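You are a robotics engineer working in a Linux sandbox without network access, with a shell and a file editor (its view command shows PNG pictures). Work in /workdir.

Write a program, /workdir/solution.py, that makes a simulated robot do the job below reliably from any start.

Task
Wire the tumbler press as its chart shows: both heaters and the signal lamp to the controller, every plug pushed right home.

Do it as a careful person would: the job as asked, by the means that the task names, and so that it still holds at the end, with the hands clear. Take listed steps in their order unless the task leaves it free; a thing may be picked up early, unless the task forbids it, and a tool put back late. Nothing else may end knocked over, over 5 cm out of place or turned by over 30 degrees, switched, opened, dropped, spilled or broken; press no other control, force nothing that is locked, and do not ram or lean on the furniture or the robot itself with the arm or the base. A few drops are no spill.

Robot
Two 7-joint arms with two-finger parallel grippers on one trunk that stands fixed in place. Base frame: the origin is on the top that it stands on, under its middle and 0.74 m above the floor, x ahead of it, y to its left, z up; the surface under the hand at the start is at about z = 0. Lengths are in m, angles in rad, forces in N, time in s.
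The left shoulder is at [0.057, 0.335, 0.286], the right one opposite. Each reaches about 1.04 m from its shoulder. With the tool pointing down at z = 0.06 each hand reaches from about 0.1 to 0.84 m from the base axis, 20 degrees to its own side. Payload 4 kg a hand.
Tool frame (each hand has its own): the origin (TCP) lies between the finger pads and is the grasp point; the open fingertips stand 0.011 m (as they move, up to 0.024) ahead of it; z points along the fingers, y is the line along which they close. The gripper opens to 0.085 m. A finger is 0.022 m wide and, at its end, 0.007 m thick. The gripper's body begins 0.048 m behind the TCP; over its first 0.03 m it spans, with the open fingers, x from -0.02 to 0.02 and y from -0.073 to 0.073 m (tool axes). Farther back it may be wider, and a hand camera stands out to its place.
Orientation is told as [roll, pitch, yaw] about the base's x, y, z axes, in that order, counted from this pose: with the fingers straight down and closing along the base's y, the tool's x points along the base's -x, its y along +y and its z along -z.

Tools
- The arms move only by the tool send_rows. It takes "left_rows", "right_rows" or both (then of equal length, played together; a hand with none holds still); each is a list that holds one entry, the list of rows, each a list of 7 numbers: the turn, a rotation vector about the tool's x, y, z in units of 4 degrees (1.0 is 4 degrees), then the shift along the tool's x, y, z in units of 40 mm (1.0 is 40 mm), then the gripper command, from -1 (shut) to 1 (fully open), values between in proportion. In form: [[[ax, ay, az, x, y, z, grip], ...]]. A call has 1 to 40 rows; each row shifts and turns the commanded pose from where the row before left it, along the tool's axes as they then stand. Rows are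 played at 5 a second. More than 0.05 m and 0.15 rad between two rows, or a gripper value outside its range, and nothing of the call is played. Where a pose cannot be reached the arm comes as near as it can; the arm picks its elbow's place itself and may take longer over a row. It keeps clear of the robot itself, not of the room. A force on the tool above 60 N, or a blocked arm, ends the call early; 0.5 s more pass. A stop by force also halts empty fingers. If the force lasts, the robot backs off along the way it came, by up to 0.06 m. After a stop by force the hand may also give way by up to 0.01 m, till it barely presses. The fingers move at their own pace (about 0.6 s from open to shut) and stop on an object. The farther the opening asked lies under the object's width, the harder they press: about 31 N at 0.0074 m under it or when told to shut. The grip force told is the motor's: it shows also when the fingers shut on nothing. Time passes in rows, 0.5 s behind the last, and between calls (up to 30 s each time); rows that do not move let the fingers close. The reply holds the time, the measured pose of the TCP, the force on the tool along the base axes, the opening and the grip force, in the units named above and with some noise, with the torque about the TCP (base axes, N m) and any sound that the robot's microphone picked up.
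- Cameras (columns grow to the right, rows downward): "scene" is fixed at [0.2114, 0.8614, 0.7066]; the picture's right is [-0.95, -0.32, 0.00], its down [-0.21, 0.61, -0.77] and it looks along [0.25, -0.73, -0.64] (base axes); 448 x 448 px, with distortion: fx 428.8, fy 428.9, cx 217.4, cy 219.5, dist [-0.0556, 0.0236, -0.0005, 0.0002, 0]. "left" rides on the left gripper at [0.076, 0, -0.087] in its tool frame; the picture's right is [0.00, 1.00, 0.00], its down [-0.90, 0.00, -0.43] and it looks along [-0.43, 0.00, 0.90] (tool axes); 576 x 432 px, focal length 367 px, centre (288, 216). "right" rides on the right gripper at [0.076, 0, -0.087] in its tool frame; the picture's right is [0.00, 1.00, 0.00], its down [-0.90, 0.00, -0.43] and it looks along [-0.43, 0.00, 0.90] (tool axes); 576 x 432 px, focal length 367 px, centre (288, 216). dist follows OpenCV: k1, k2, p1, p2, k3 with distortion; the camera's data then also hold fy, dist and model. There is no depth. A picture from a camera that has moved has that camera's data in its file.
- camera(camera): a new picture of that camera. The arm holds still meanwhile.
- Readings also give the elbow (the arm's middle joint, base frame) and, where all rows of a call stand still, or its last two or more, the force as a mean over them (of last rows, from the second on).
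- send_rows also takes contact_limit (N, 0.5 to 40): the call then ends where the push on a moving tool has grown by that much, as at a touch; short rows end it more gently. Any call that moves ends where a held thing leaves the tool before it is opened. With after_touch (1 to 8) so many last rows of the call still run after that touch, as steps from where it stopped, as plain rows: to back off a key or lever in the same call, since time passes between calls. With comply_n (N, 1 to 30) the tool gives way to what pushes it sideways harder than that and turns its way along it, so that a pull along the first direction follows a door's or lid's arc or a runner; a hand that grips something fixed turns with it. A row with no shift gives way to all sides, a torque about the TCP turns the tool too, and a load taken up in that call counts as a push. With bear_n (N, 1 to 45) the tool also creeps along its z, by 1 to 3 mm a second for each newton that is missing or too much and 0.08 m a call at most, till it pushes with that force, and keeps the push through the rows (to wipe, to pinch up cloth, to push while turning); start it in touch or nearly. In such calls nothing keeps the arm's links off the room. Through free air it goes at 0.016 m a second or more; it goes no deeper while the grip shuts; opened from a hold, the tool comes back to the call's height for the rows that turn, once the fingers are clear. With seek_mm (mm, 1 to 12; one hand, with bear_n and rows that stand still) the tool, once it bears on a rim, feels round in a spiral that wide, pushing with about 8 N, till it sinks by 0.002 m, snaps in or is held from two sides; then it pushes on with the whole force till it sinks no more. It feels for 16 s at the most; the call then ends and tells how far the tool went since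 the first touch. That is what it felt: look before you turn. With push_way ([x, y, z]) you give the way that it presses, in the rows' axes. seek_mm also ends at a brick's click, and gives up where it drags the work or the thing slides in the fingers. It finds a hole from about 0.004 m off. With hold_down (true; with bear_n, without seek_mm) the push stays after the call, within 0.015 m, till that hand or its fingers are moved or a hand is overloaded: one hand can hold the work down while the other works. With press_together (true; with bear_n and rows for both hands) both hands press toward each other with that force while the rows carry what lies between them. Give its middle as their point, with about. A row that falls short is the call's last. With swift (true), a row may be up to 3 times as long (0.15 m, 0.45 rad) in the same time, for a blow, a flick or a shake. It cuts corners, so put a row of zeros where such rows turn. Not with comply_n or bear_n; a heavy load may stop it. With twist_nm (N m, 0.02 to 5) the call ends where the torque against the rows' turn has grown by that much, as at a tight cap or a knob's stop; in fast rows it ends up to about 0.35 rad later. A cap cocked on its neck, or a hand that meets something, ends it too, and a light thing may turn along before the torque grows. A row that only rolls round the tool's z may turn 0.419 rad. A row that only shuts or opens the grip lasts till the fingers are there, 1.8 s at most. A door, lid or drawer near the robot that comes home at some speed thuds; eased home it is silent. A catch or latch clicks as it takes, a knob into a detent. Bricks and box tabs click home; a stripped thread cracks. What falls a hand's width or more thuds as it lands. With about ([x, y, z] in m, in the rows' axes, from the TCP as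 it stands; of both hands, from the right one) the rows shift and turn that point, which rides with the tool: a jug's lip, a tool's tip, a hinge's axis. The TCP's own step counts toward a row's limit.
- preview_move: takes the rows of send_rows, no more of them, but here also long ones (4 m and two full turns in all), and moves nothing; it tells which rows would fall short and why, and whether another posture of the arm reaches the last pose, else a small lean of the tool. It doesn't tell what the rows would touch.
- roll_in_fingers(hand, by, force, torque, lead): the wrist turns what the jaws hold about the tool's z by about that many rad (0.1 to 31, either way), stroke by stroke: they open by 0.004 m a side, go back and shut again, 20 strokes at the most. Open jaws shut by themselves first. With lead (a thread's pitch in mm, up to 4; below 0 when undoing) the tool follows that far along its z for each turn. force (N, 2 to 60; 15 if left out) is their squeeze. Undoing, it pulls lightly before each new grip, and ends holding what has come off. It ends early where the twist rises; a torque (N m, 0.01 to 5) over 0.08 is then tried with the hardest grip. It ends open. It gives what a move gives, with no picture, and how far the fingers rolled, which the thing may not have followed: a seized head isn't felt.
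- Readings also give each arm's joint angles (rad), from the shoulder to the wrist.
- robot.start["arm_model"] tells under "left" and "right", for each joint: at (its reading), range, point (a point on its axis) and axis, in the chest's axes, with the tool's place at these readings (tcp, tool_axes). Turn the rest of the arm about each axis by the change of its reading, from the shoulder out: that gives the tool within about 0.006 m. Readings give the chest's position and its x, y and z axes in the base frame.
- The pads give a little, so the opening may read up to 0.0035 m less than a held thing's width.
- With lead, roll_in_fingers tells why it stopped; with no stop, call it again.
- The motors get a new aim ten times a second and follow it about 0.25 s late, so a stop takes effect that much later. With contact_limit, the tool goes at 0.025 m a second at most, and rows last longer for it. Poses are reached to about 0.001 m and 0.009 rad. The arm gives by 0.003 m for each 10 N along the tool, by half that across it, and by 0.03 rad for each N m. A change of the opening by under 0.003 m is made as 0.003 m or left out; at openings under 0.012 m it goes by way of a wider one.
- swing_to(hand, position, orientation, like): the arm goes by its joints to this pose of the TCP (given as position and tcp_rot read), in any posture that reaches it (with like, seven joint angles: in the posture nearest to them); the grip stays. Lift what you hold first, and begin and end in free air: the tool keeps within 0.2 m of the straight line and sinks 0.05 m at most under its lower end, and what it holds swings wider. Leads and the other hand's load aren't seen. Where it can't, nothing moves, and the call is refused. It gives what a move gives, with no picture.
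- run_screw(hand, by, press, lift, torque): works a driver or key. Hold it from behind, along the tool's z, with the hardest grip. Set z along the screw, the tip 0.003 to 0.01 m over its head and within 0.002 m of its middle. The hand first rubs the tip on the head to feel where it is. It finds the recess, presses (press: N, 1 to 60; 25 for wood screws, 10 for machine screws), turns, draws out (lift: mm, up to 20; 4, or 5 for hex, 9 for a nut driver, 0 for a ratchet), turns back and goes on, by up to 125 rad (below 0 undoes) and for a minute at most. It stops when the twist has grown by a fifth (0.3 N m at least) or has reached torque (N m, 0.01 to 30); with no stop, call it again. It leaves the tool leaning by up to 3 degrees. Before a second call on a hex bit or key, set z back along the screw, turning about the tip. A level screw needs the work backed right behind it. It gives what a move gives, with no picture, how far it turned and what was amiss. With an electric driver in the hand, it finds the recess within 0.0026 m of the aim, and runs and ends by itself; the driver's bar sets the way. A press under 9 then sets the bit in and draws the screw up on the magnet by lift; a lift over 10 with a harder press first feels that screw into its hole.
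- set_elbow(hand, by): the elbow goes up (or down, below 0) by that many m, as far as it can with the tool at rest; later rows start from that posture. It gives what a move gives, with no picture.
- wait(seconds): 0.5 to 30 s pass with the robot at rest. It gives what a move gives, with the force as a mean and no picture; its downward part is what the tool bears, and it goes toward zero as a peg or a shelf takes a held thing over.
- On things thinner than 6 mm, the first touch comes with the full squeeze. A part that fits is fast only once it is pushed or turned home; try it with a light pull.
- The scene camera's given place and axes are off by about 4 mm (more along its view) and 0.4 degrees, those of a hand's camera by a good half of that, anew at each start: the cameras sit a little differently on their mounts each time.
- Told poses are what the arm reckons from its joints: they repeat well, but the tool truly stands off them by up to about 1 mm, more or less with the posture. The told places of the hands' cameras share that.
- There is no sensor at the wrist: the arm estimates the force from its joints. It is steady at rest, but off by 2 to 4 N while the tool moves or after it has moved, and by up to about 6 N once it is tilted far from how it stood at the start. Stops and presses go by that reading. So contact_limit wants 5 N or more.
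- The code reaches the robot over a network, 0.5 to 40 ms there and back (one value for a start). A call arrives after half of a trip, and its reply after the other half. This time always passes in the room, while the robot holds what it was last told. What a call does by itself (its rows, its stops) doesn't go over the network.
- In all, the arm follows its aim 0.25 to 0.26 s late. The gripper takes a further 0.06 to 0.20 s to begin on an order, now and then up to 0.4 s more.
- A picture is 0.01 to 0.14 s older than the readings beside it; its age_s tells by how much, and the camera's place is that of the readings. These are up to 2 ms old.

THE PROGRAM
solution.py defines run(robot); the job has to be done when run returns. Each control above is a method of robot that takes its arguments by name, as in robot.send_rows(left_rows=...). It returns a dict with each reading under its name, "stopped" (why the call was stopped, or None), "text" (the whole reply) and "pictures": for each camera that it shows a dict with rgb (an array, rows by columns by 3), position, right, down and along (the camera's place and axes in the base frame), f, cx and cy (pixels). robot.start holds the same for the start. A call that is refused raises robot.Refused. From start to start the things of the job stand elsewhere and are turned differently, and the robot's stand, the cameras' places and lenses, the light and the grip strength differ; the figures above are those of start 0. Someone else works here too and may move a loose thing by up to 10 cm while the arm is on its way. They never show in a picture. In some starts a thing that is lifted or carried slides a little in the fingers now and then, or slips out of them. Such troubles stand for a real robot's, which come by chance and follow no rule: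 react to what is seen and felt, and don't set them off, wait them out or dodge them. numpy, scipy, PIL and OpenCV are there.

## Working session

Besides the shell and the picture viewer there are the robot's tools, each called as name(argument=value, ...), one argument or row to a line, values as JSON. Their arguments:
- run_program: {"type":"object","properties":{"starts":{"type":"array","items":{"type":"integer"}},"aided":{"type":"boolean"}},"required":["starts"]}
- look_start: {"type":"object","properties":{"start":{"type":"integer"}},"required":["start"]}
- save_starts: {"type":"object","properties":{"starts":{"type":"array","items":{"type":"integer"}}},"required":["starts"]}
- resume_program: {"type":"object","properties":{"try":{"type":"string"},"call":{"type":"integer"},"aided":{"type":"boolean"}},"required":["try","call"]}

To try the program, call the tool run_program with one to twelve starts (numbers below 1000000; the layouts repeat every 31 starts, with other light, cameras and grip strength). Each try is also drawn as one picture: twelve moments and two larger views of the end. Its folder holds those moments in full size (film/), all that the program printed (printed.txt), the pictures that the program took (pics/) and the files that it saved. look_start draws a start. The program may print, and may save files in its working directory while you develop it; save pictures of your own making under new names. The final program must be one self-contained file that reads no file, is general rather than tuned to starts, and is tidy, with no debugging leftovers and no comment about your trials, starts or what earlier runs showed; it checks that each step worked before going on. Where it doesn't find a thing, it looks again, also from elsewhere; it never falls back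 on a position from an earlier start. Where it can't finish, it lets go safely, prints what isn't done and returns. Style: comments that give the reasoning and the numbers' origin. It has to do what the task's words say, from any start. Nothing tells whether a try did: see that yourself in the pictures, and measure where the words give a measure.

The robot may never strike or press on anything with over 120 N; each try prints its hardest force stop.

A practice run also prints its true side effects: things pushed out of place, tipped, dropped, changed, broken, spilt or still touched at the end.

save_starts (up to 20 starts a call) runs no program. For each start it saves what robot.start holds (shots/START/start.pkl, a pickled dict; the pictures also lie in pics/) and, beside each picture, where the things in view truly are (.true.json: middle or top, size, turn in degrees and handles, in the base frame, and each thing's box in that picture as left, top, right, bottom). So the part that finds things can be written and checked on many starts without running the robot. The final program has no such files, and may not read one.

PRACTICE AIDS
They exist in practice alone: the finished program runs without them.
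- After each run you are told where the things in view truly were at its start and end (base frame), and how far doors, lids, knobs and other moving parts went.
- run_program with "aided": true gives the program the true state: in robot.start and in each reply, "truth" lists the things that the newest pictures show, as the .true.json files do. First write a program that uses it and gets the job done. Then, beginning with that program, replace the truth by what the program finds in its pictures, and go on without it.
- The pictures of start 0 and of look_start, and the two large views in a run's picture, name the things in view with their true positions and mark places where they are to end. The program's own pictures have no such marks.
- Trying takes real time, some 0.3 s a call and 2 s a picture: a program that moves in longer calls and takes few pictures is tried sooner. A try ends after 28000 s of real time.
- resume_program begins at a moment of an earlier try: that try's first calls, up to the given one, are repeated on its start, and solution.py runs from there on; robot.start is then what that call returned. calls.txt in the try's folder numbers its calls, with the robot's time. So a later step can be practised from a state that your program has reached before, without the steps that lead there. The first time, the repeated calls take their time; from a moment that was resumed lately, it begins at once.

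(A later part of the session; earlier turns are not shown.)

View /workdir/tmp/sc0.png

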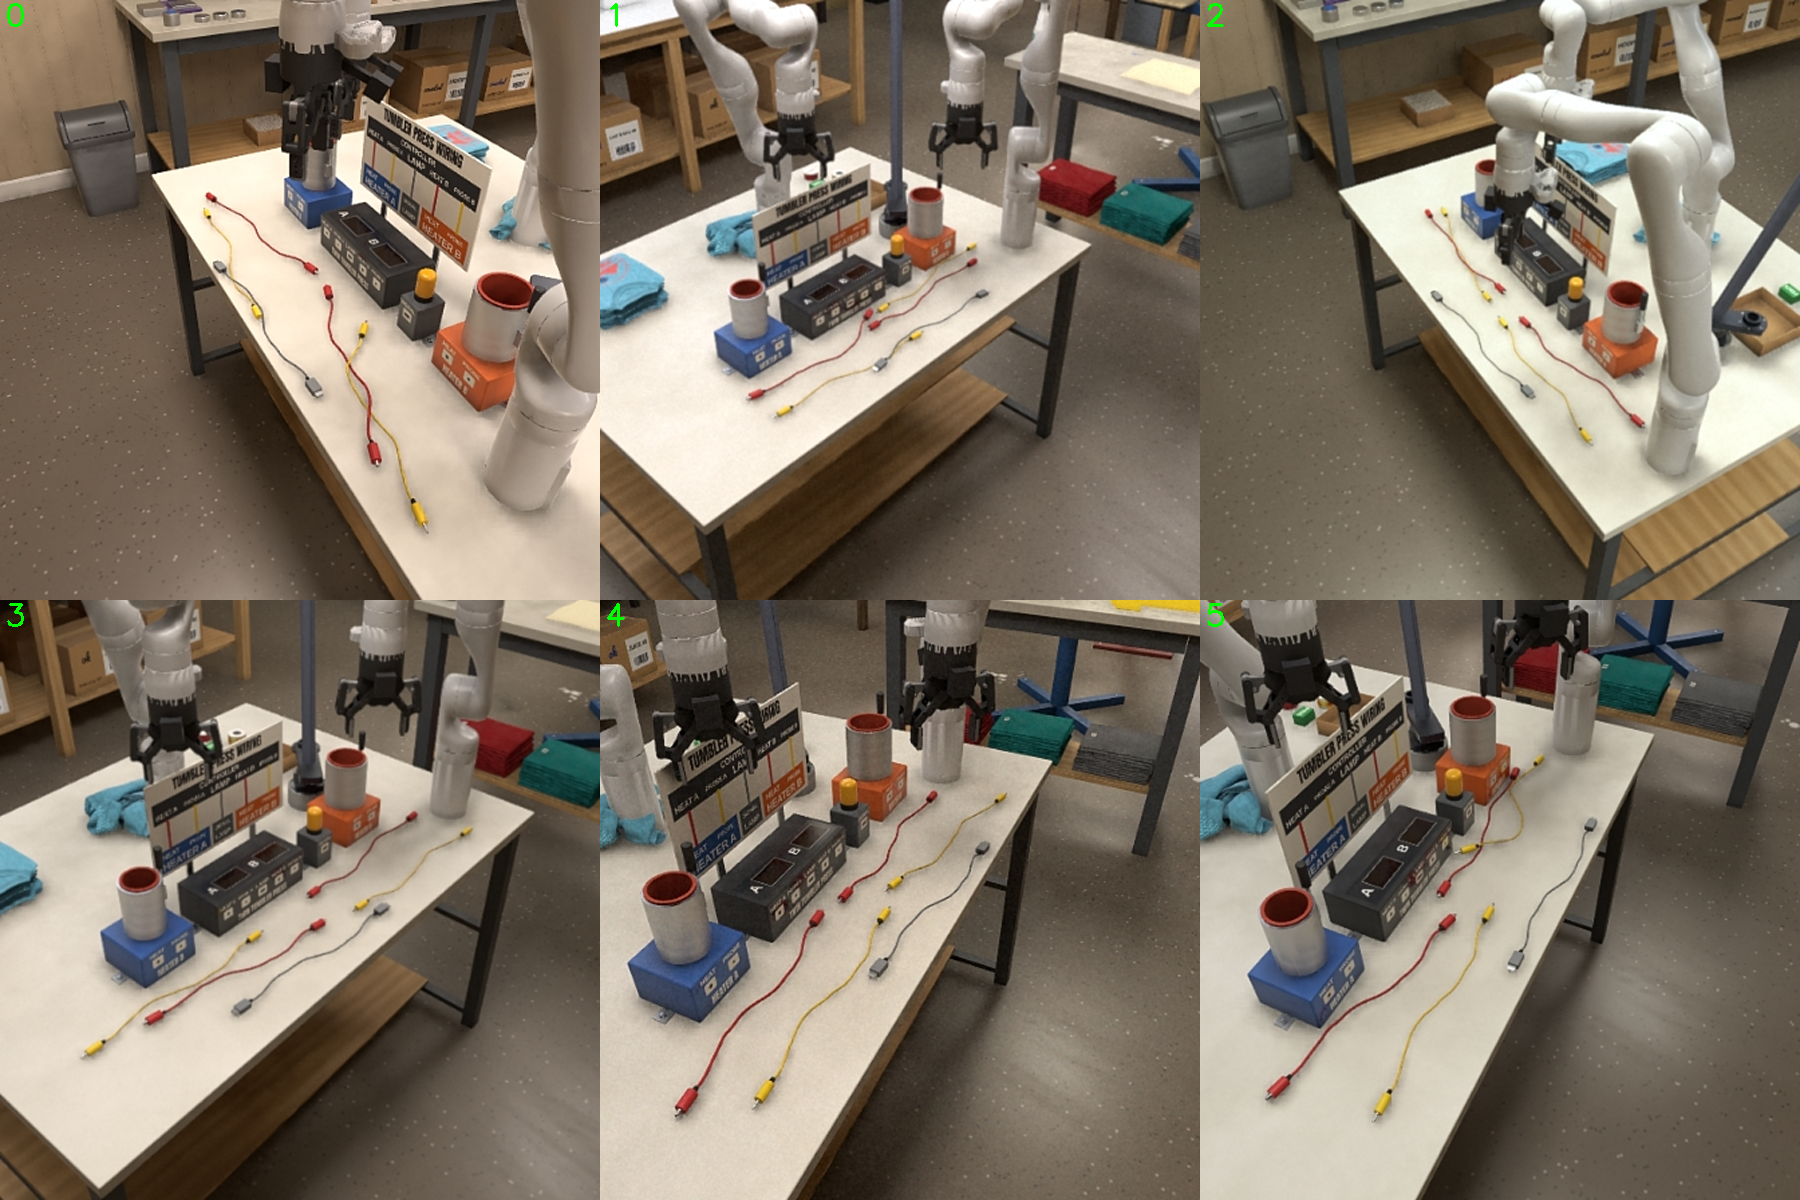

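View /workdir/tmp/sc1.png

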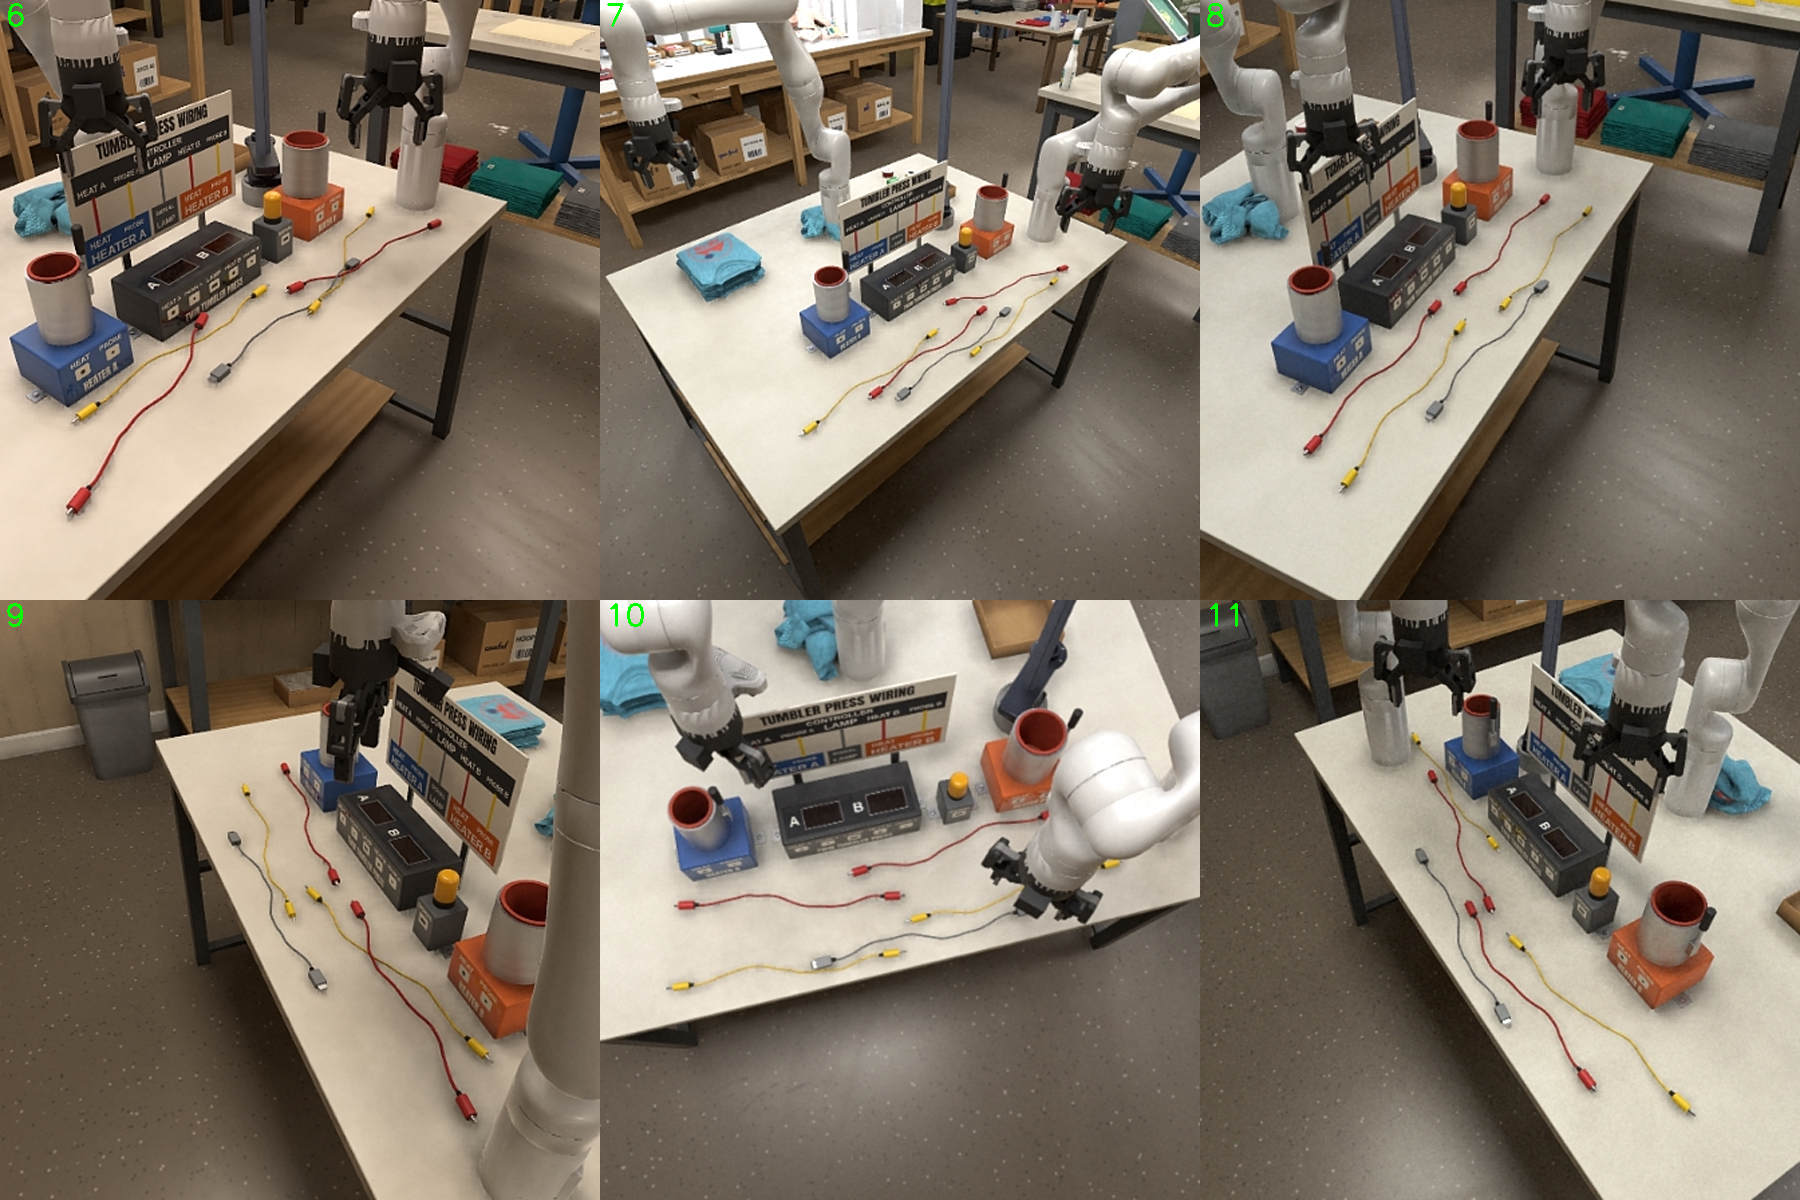

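View /workdir/tmp/sc2.png

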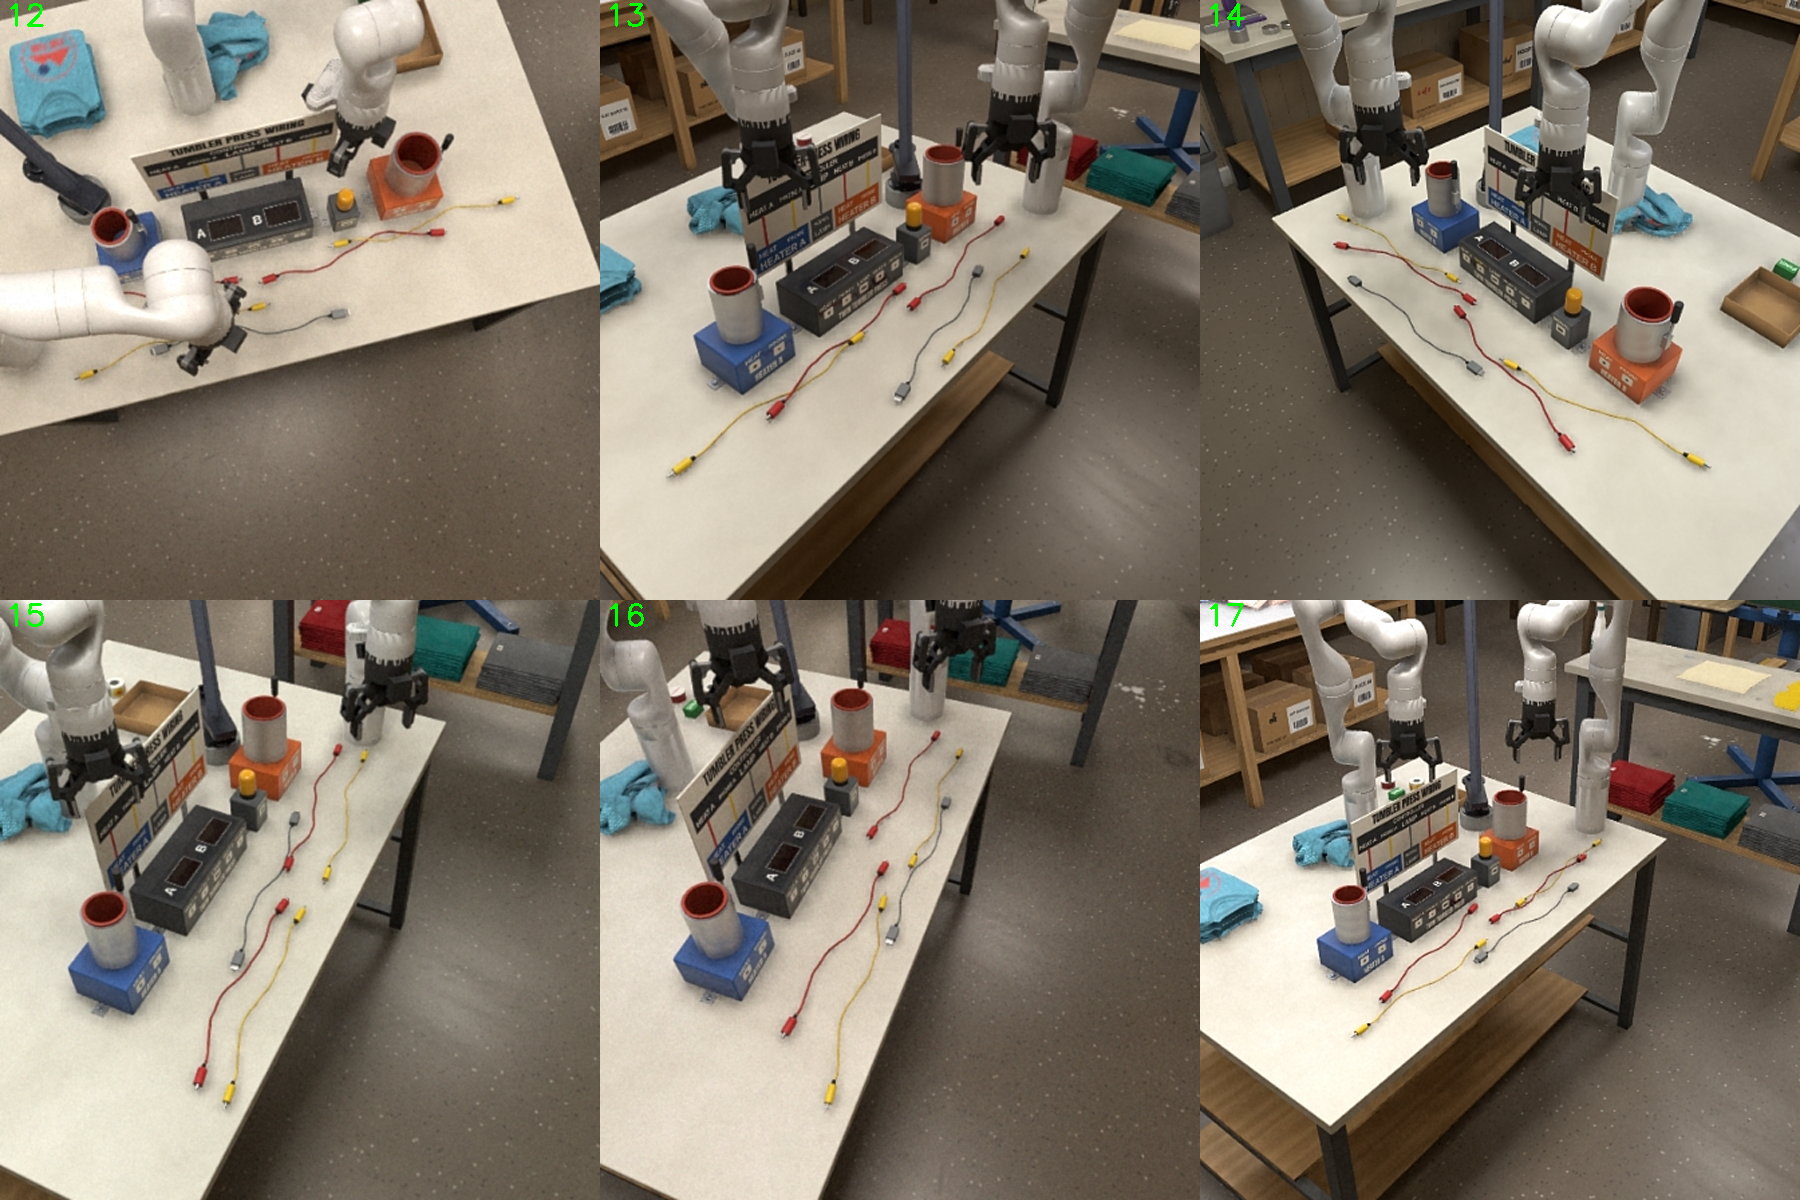

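View /workdir/tmp/sc3.png

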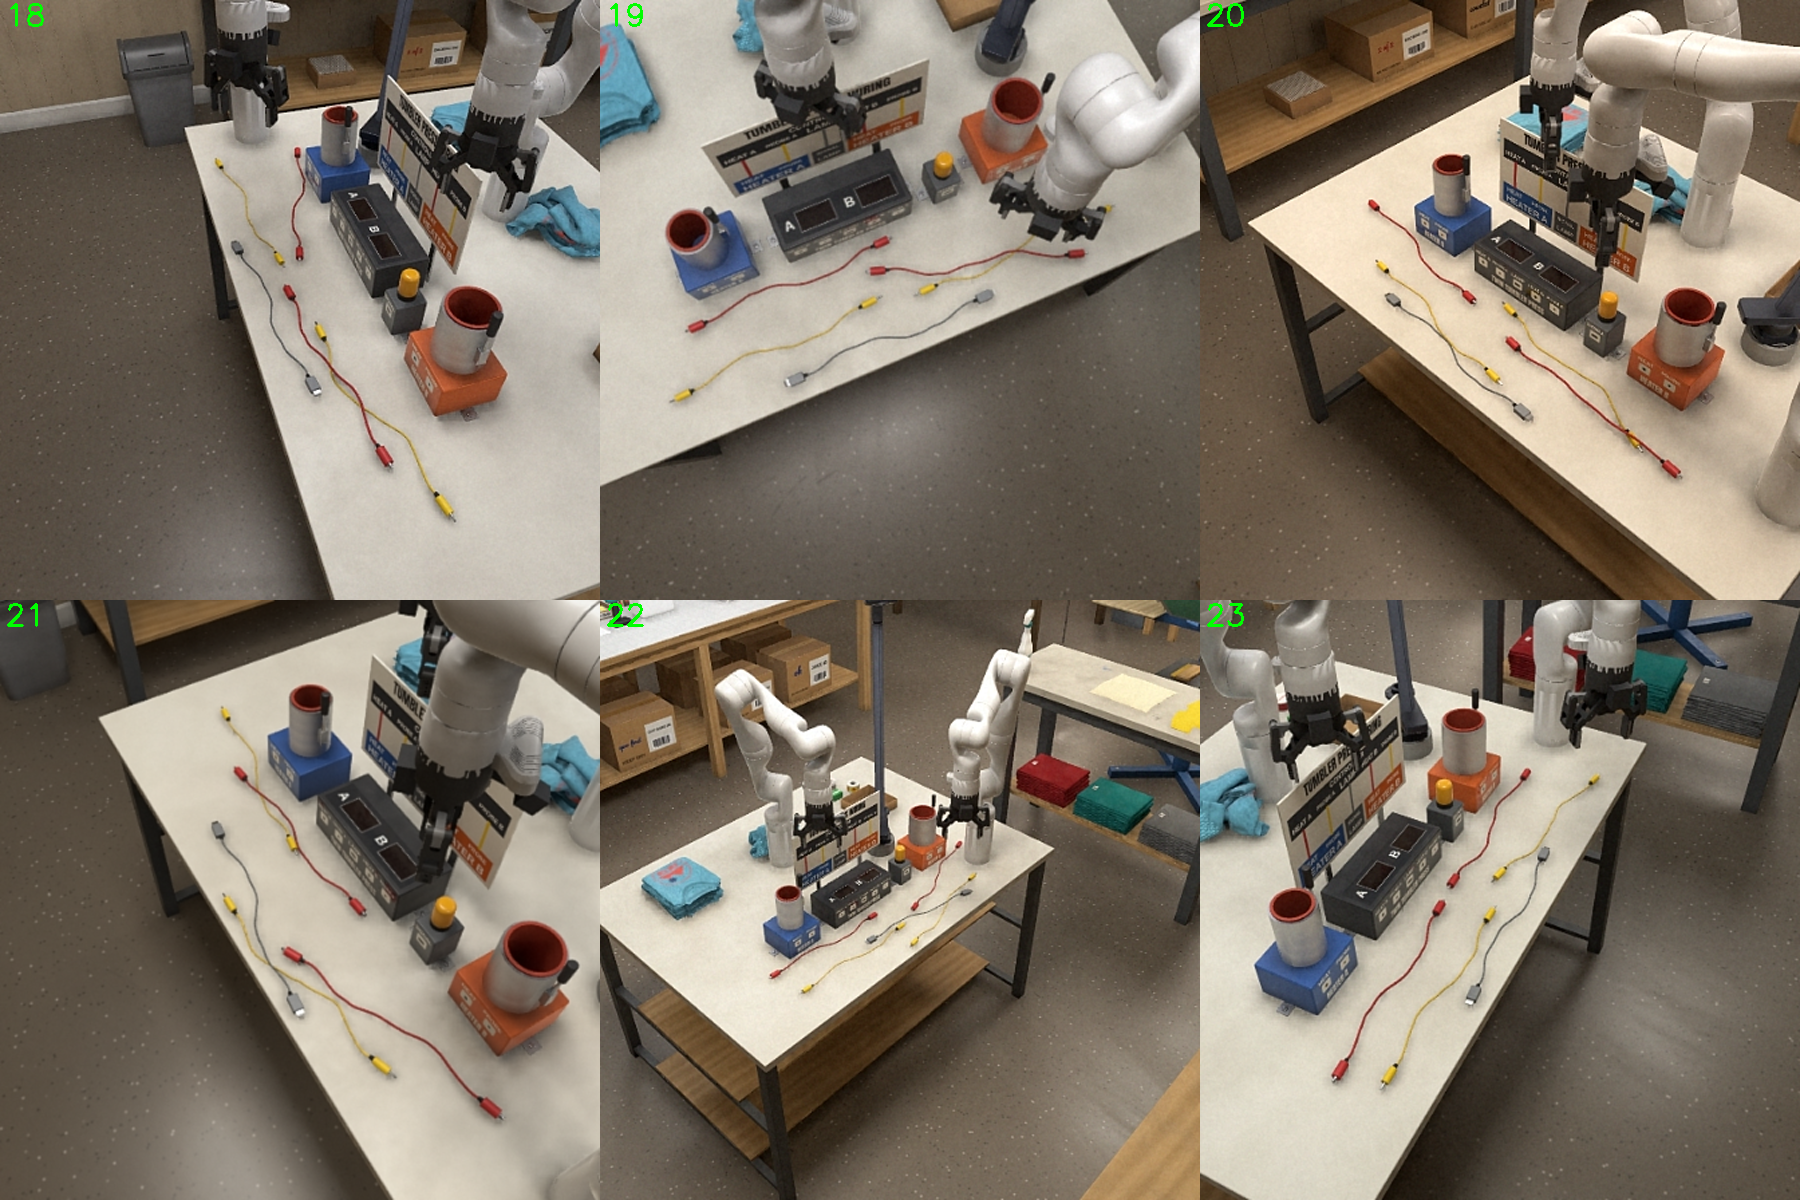

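View /workdir/tmp/sc4.png

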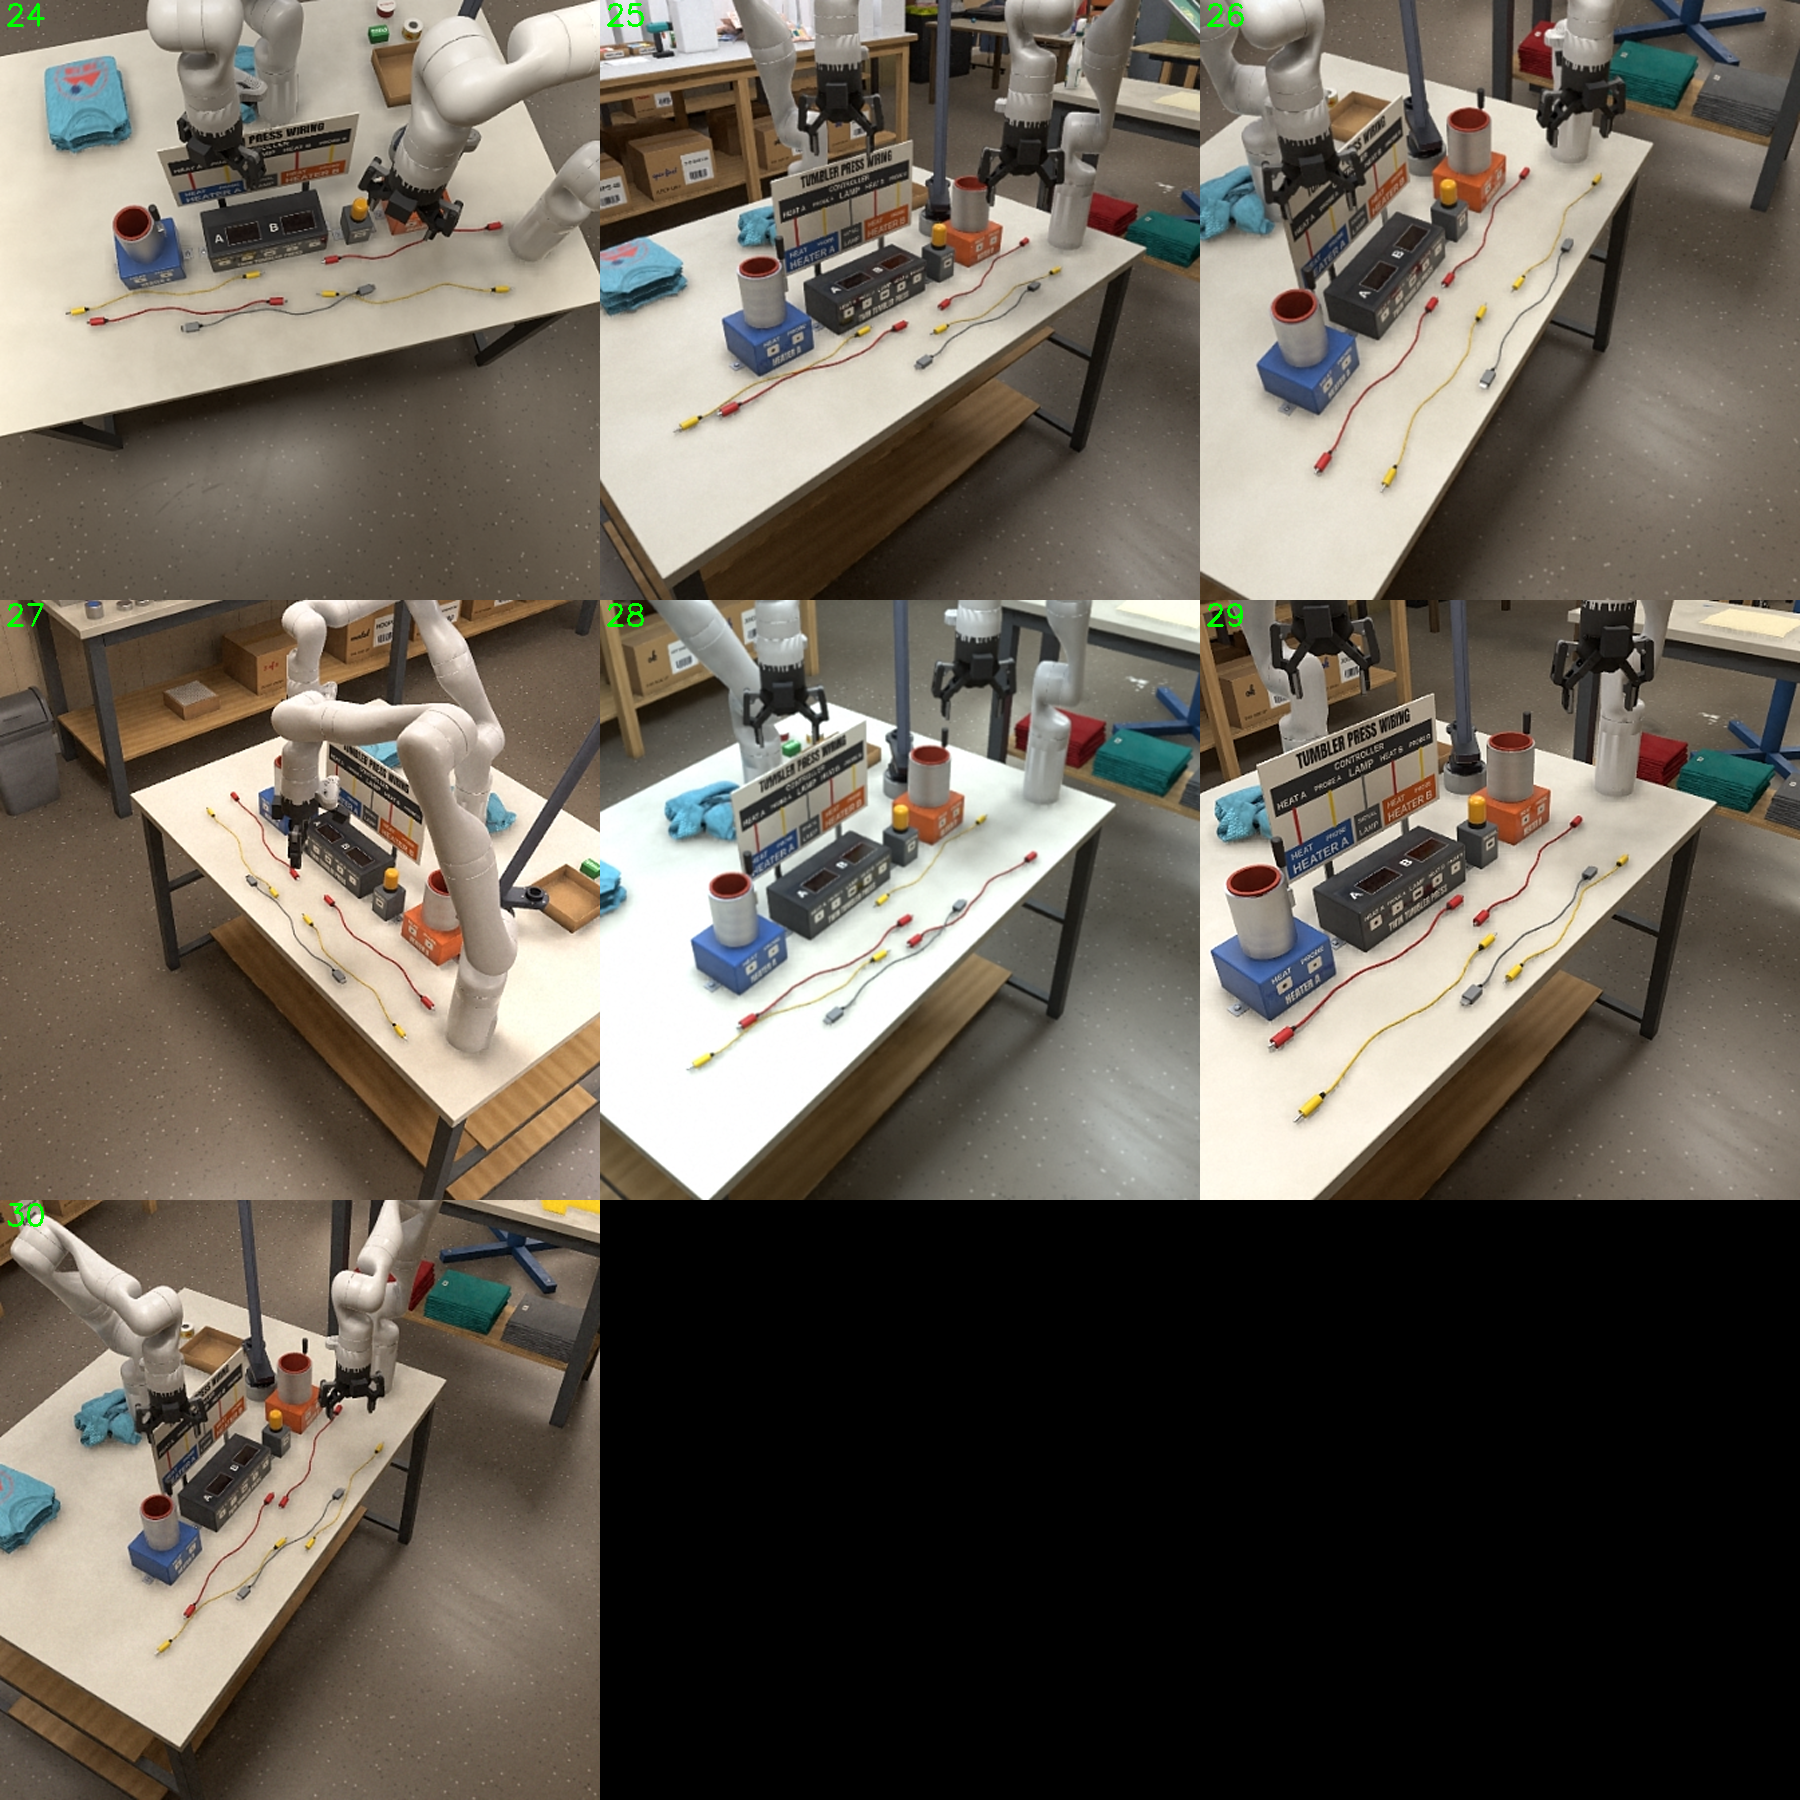

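```bash
cd /workdir; cat > tmp/z.py <<'E'
import pickle, cv2, numpy as np, sys, json
def load(s): return pickle.load(open(f'shots/{s}/start.pkl','rb'))
im=load(6)['pictures']['scene']['rgb'][:,:,::-1]
cv2.imwrite('tmp/z.png',cv2.resize(im[50:330,0:280],None,fx=4,fy=4,interpolation=cv2.INTER_CUBIC))
import matplotlib
E
python3 tmp/z.py; python3 - <<'E'
import json,glob,numpy as np
for s in range(31):
    t=json.load(open(f'/workdir/shots/{s}/pics/000_scene.true.json'))['things']
    print(s,' '.join(f"{x['name'][0]}({x['centre'][0]:.2f},{x['centre'][1]:.2f},{x['centre'][2]*1000:.0f})" for x in t if 'plug' in x['name']), set(x['name'] for x in t)-{'heater lead','heater plug','probe lead','probe plug','lamp lead','lamp plug'}, set(tuple(x['size']) for x in t if 'size' in x)-{(0.016, 0.016, 0.046),(0.013, 0.013, 0.05),(0.018, 0.012, 0.045)})
E
pip list 2>/dev/null | head -50
```

```text
0 h(0.80,-0.24,8) h(0.48,-0.04,8) p(0.77,-0.17,6) p(0.53,0.12,7) l(0.66,0.01,6) l(0.38,0.26,6) h(0.42,0.02,8) h(0.26,0.35,8) p(0.34,0.10,6) p(0.18,0.43,6) set() set()
1 h(0.68,-0.33,8) h(0.40,-0.09,8) p(0.73,-0.26,6) p(0.48,0.03,7) l(0.58,-0.06,8) l(0.32,0.20,6) h(0.45,-0.07,8) h(0.18,0.19,8) p(0.38,-0.05,7) p(0.10,0.20,7) set() set()
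2 h(0.78,-0.33,8) h(0.51,-0.07,8) p(0.74,-0.35,6) p(0.53,-0.03,6) l(0.65,-0.01,6) l(0.37,0.24,6) h(0.42,0.03,8) h(0.13,0.26,8) p(0.47,0.04,7) p(0.23,0.33,7) set() set()
3 h(0.69,-0.32,8) h(0.47,-0.02,8) p(0.76,-0.42,6) p(0.49,-0.15,6) l(0.68,-0.17,6) l(0.43,0.11,6) h(0.37,-0.02,8) h(0.10,0.23,8) p(0.42,0.07,7) p(0.17,0.35,7) set() set()
4 h(0.75,-0.30,8) h(0.46,-0.06,8) p(0.77,-0.21,6) p(0.49,0.04,6) l(0.60,-0.00,6) l(0.37,0.29,6) h(0.42,-0.00,8) h(0.16,0.27,8) p(0.42,0.09,7) p(0.21,0.41,7) set() set()
5 h(0.70,-0.41,8) h(0.49,-0.10,8) p(0.77,-0.29,6) p(0.49,-0.03,6) l(0.60,-0.03,6) l(0.34,0.24,6) h(0.41,-0.09,8) h(0.13,0.16,8) p(0.32,-0.01,6) p(0.10,0.23,6) set() set()
6 h(0.79,-0.31,8) h(0.45,-0.15,8) p(0.64,-0.32,6) p(0.37,-0.05,6) l(0.58,-0.13,6) l(0.31,0.13,8) h(0.37,0.01,8) h(0.18,0.33,8) p(0.44,0.04,6) p(0.11,0.21,6) set() set()
7 h(0.71,-0.16,8) h(0.44,0.10,8) p(0.81,-0.29,6) p(0.53,-0.03,6) l(0.71,-0.10,6) l(0.44,0.16,6) h(0.41,0.02,8) h(0.25,0.35,8) p(0.59,0.06,7) p(0.31,0.32,7) {'folded race shirt'} {(0.189, 0.229, 0.021)}
8 h(0.76,-0.35,8) h(0.50,-0.09,8) p(0.84,-0.32,6) p(0.56,-0.06,6) l(0.74,-0.16,6) l(0.50,0.12,6) h(0.46,-0.03,8) h(0.20,0.25,8) p(0.53,0.04,7) p(0.28,0.32,7) set() set()
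9 h(0.67,-0.37,8) h(0.44,-0.07,8) p(0.71,-0.27,6) p(0.47,0.03,6) l(0.65,-0.11,6) l(0.38,0.15,6) h(0.38,-0.01,8) h(0.14,0.27,8) p(0.46,-0.02,7) p(0.14,0.18,7) set() set()
10 h(0.66,-0.33,8) h(0.45,-0.02,8) p(0.79,-0.25,6) p(0.54,0.04,6) l(0.62,-0.06,6) l(0.35,0.20,6) h(0.44,-0.09,8) h(0.16,0.15,8) p(0.46,0.04,7) p(0.18,0.30,7) set() set()
11 h(0.12,-0.21,8) h(0.43,-0.01,8) p(0.00,-0.29,6) p(0.28,-0.04,6) l(0.35,-0.16,6) l(0.64,0.07,6) h(0.45,-0.04,8) h(0.72,0.21,8) p(0.50,0.06,7) p(0.73,0.36,7) set() set()
12 h(0.36,0.01,8) p(0.21,-0.30,6) p(0.44,-0.00,6) l(0.31,-0.18,6) l(0.58,0.07,6) h(0.42,0.06,8) h(0.68,0.32,8) p(0.51,0.20,7) p(0.77,0.47,7) set() set()
13 h(0.66,-0.29,8) h(0.37,-0.05,8) p(0.76,-0.42,6) p(0.50,-0.14,6) l(0.64,-0.08,6) l(0.32,0.12,6) h(0.42,-0.03,8) h(0.13,0.21,8) p(0.57,0.01,7) p(0.27,0.23,7) set() set()
14 h(0.23,-0.36,8) h(0.40,-0.03,8) p(0.11,-0.39,6) p(0.33,-0.07,6) l(0.35,-0.30,6) l(0.58,-0.01,6) h(0.43,-0.05,8) h(0.74,0.17,8) p(0.57,0.06,7) p(0.76,0.39,7) set() set()
15 h(0.77,-0.27,8) h(0.49,-0.03,8) p(0.82,-0.24,6) p(0.52,-0.01,6) l(0.57,-0.15,6) l(0.28,0.08,6) h(0.39,0.02,8) h(0.10,0.25,8) p(0.45,0.08,7) p(0.14,0.30,7) set() set()
16 h(0.77,-0.29,8) h(0.52,-0.01,8) p(0.90,-0.27,6) p(0.60,-0.04,6) l(0.67,-0.06,6) l(0.40,0.20,6) h(0.42,0.01,8) h(0.18,0.30,8) p(0.53,0.05,7) p(0.26,0.32,7) set() set()
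17 h(0.75,-0.28,8) h(0.45,-0.06,8) p(0.84,-0.33,6) p(0.59,-0.05,6) l(0.64,-0.06,6) l(0.38,0.21,6) h(0.50,-0.01,8) h(0.24,0.26,8) p(0.43,0.06,6) p(0.17,0.33,7) set() set()
18 h(0.09,-0.18,8) h(0.41,0.00,8) p(0.22,-0.33,6) p(0.45,-0.03,6) l(0.46,-0.12,6) l(0.69,0.17,6) h(0.52,0.04,8) h(0.76,0.33,8) p(0.58,0.13,6) p(0.79,0.44,7) set() set()
19 h(0.73,-0.33,8) h(0.46,-0.07,8) p(0.86,-0.29,6) p(0.57,-0.05,6) l(0.75,-0.12,6) l(0.49,0.14,6) h(0.52,-0.06,8) h(0.34,0.28,8) p(0.52,0.04,7) p(0.24,0.30,7) set() set()
20 h(0.79,-0.43,8) h(0.57,-0.13,8) p(0.75,-0.23,6) p(0.52,0.07,6) l(0.72,-0.13,6) l(0.47,0.15,6) h(0.48,-0.01,8) h(0.23,0.27,8) p(0.49,-0.10,7) p(0.29,0.22,6) set() set()
21 h(0.73,-0.29,8) h(0.45,-0.05,8) p(0.81,-0.45,6) p(0.59,-0.15,6) l(0.73,-0.15,6) l(0.50,0.15,6) h(0.53,0.07,8) h(0.20,0.23,8) p(0.66,-0.00,6) p(0.35,0.21,6) set() set()
22 h(0.61,-0.31,8) h(0.37,-0.03,8) p(0.67,-0.22,6) p(0.41,0.06,6) l(0.47,-0.04,6) l(0.26,0.27,6) h(0.33,0.10,8) p(0.49,0.09,6) set() set()
23 h(0.81,-0.33,8) h(0.52,-0.09,8) p(0.84,-0.26,6) p(0.57,-0.00,6) l(0.73,-0.09,6) l(0.45,0.15,6) h(0.46,-0.04,8) h(0.19,0.21,8) p(0.47,0.05,7) p(0.25,0.35,7) set() set()
24 h(0.71,-0.36,8) h(0.47,-0.07,8) p(0.71,-0.41,6) p(0.45,-0.14,6) l(0.61,-0.18,6) l(0.35,0.08,7) h(0.33,-0.02,8) h(0.07,0.25,8) p(0.40,0.02,6) p(0.19,0.33,6) set() set()
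25 h(0.71,-0.38,8) h(0.46,-0.10,8) p(0.74,-0.43,6) p(0.48,-0.17,6) l(0.57,-0.05,6) l(0.30,0.20,6) h(0.38,-0.00,8) h(0.08,0.22,8) p(0.47,-0.02,7) p(0.22,0.27,7) set() set()
26 h(0.71,-0.35,8) h(0.44,-0.10,8) p(0.77,-0.26,6) p(0.48,-0.02,6) l(0.63,-0.06,6) l(0.36,0.20,6) h(0.39,-0.06,8) h(0.11,0.20,8) p(0.44,0.07,7) p(0.18,0.35,7) set() set()
27 h(0.70,-0.40,8) h(0.48,-0.10,8) p(0.75,-0.32,6) p(0.52,-0.02,6) l(0.59,-0.06,6) l(0.34,0.22,6) h(0.39,-0.02,8) h(0.14,0.27,8) p(0.43,0.05,7) p(0.20,0.35,7) set() set()
28 h(0.72,-0.36,8) h(0.49,-0.07,8) p(0.80,-0.44,6) p(0.59,-0.12,6) l(0.72,-0.22,6) l(0.46,0.05,6) h(0.56,-0.06,8) h(0.32,0.23,8) p(0.43,-0.10,7) p(0.16,0.16,7) set() set()
29 h(0.73,-0.32,8) h(0.46,-0.07,8) p(0.84,-0.28,6) p(0.56,-0.02,6) l(0.68,-0.06,6) l(0.40,0.18,6) h(0.51,-0.03,8) h(0.21,0.20,8) p(0.65,0.00,7) p(0.36,0.26,7) set() set()
30 h(0.70,-0.31,8) h(0.42,-0.07,8) p(0.78,-0.38,6) p(0.56,-0.07,6) l(0.68,-0.19,6) l(0.44,0.10,6) h(0.44,-0.04,8) h(0.14,0.19,8) p(0.58,-0.01,7) p(0.31,0.25,7) set() set()Traceback (most recent call last):
  File "/workdir/tmp/z.py", line 5, in <module>
    import matplotlib
ModuleNotFoundError: No module named 'matplotlib'
```

View /workdir/tmp/z.png

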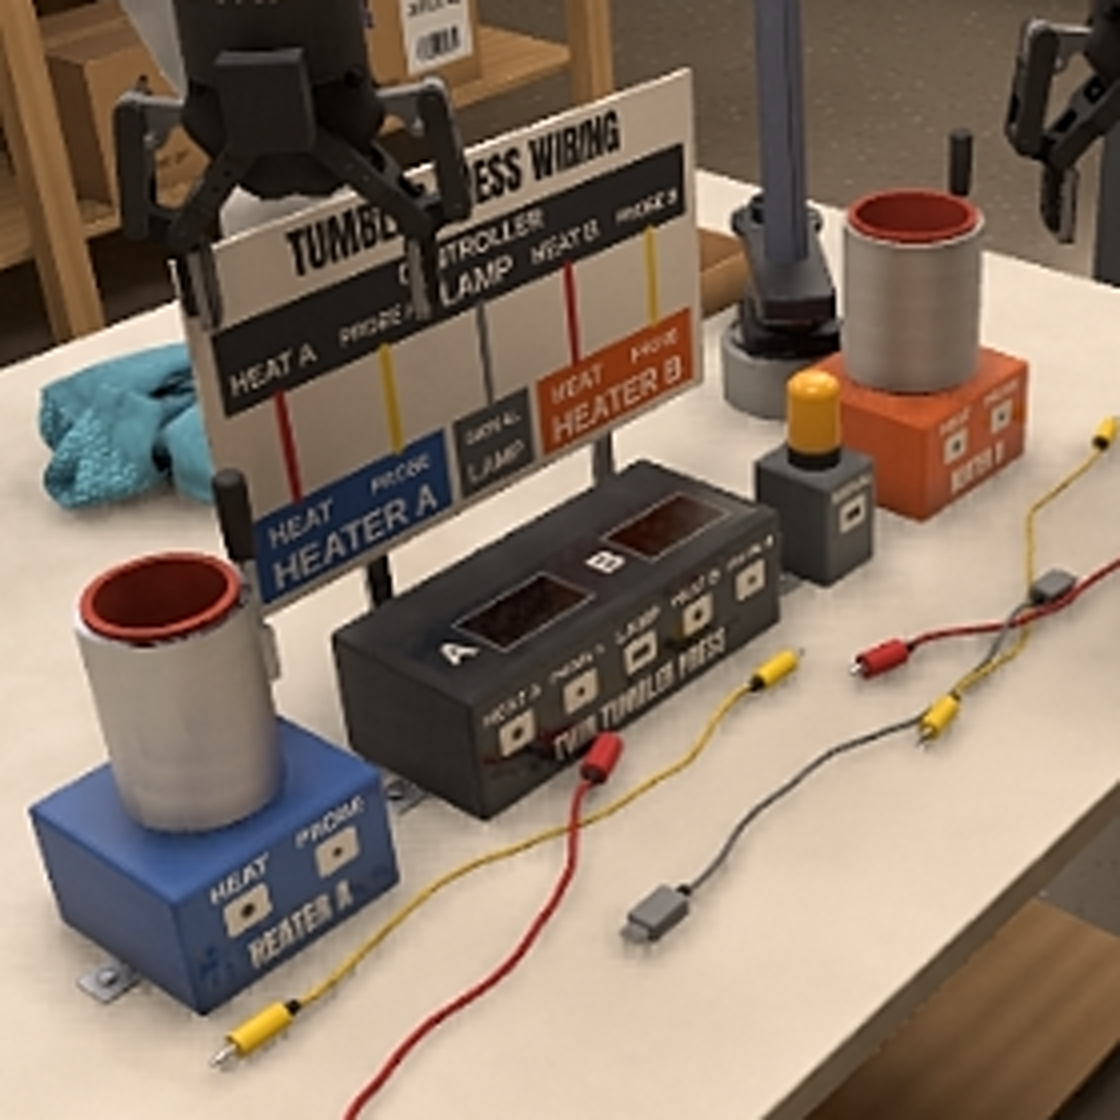

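```bash
cd /workdir; mkdir -p dev; cat > dev/base.py <<'E'
import math, time, pickle
import numpy as np, cv2
from scipy.spatial.transform import Rotation as Rot
R0=np.diag([-1.,1.,-1.])
def rz(a): return Rot.from_euler('z',a).as_matrix()
def ry(a): return Rot.from_euler('y',a).as_matrix()
def hand_R(yaw,lean=0.): return rz(yaw)@ry(-lean)@R0
class Bot:
    def __init__(s,robot):
        s.r=robot; s.last=robot.start; s.grip={'left':1.,'right':1.}; s.log=[]
    def pose(s,h):
        return np.array(s.last[h+'_position']), Rot.from_euler('xyz',s.last[h+'_tcp_rot']).as_matrix()@R0
    def rows(s,h,p1,R1,step=0.04,astep=0.14,turn=None):
        p0,Ra=s.pose(h); p1=np.array(p1,float)
        rv=Rot.from_matrix(R1@Ra.T).as_rotvec()
        if turn is not None and rv[2]*turn<0 and abs(rv[2])>0.3:
            pass
        n=max(1,int(math.ceil(max(np.linalg.norm(p1-p0)/step,np.linalg.norm(rv)/astep))))
        out=[]; R=Ra
        for i in range(n):
            out.append(list(R.T@rv/n/math.radians(4))+list(R.T@(p1-p0)/n/0.04)+[s.grip[h]])
            R=Rot.from_rotvec(rv/n).as_matrix()@R
        return out
    def send(s,h,rows,**k):
        for i in range(0,len(rows),40):
            s.last=s.r.send_rows(**{h+'_rows':[[[float(x) for x in r] for r in rows[i:i+40]]]},**k)
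        return s.last
    def go(s,h,p,R,step=0.04,**k):
        s.send(h,s.rows(h,p,R,step),**k)
        q,Q=s.pose(h)
        print('go',h,np.round(p,4),'err',np.round((q-p)*1000,1),np.round(Rot.from_matrix(Q@R.T).as_rotvec(),3),'q',s.last[h+'_joint angles'],'F',s.last[h+'_force'],'t',s.last['time'],s.last['stopped'])
    def setgrip(s,h,w,n=4):
        s.grip[h]=max(-1,min(1,w/0.085*2-1)); s.send(h,[[0]*6+[s.grip[h]]]*n)
    def pic(s,c,name=''):
        r=s.r.camera(camera=c); p=r['pictures'][c]
        s.log.append(dict(name=name,cam=c,pic=p,rep={k:v for k,v in r.items() if k!='pictures'},last={k:v for k,v in s.last.items() if k!='pictures'}))
        pickle.dump(s.log,open('log.pkl','wb'))
        return p
E
cat > dev/e1.py <<'E'
def run(robot):
    b=Bot(robot); h='right'
    print(robot.start.keys())
    p,R=b.pose(h)
    b.go(h,[p[0],p[1],0.36],R)
    print(b.last.keys(), b.last['pictures'].keys()); print(b.last['text'])
    p,R=b.pose('left'); b.go('left',[0.3,0.55,0.36],R)
    n=np.array([math.cos(0.8),math.sin(0.8),0]); u=np.array([-n[1],n[0],0])
    c=np.array([0.39,-0.12,0])
    Y=0.8-math.pi
    b.go(h,c+0.16*n+[0,0,0.33],hand_R(Y))
    b.pic(h); print(b.log[-1]['rep'])
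    b.go(h,c+0.14*n+[0,0,0.12],hand_R(Y,0.3))
    b.pic(h)
    b.go(h,c+0.07*n+[0,0,0.06],hand_R(Y,0.3))
    b.pic(h)
    b.go(h,c+0.07*n-0.2*u+[0,0,0.06],hand_R(Y,0.3))
    b.pic(h)
    b.go(h,c+0.07*n+0.16*u+[0,0,0.06],hand_R(Y,0.3))
    b.pic(h)
    b.go(h,c+0.07*n+0.28*u+[0,0,0.06],hand_R(Y,0.3))
    b.pic(h)
    b.pic('scene')
    print(robot.preview_move(right_rows=[[[0,0,10,0,0,0,1]]]))
E
cat dev/base.py dev/e1.py > solution.py
```

```text
(no output)
```

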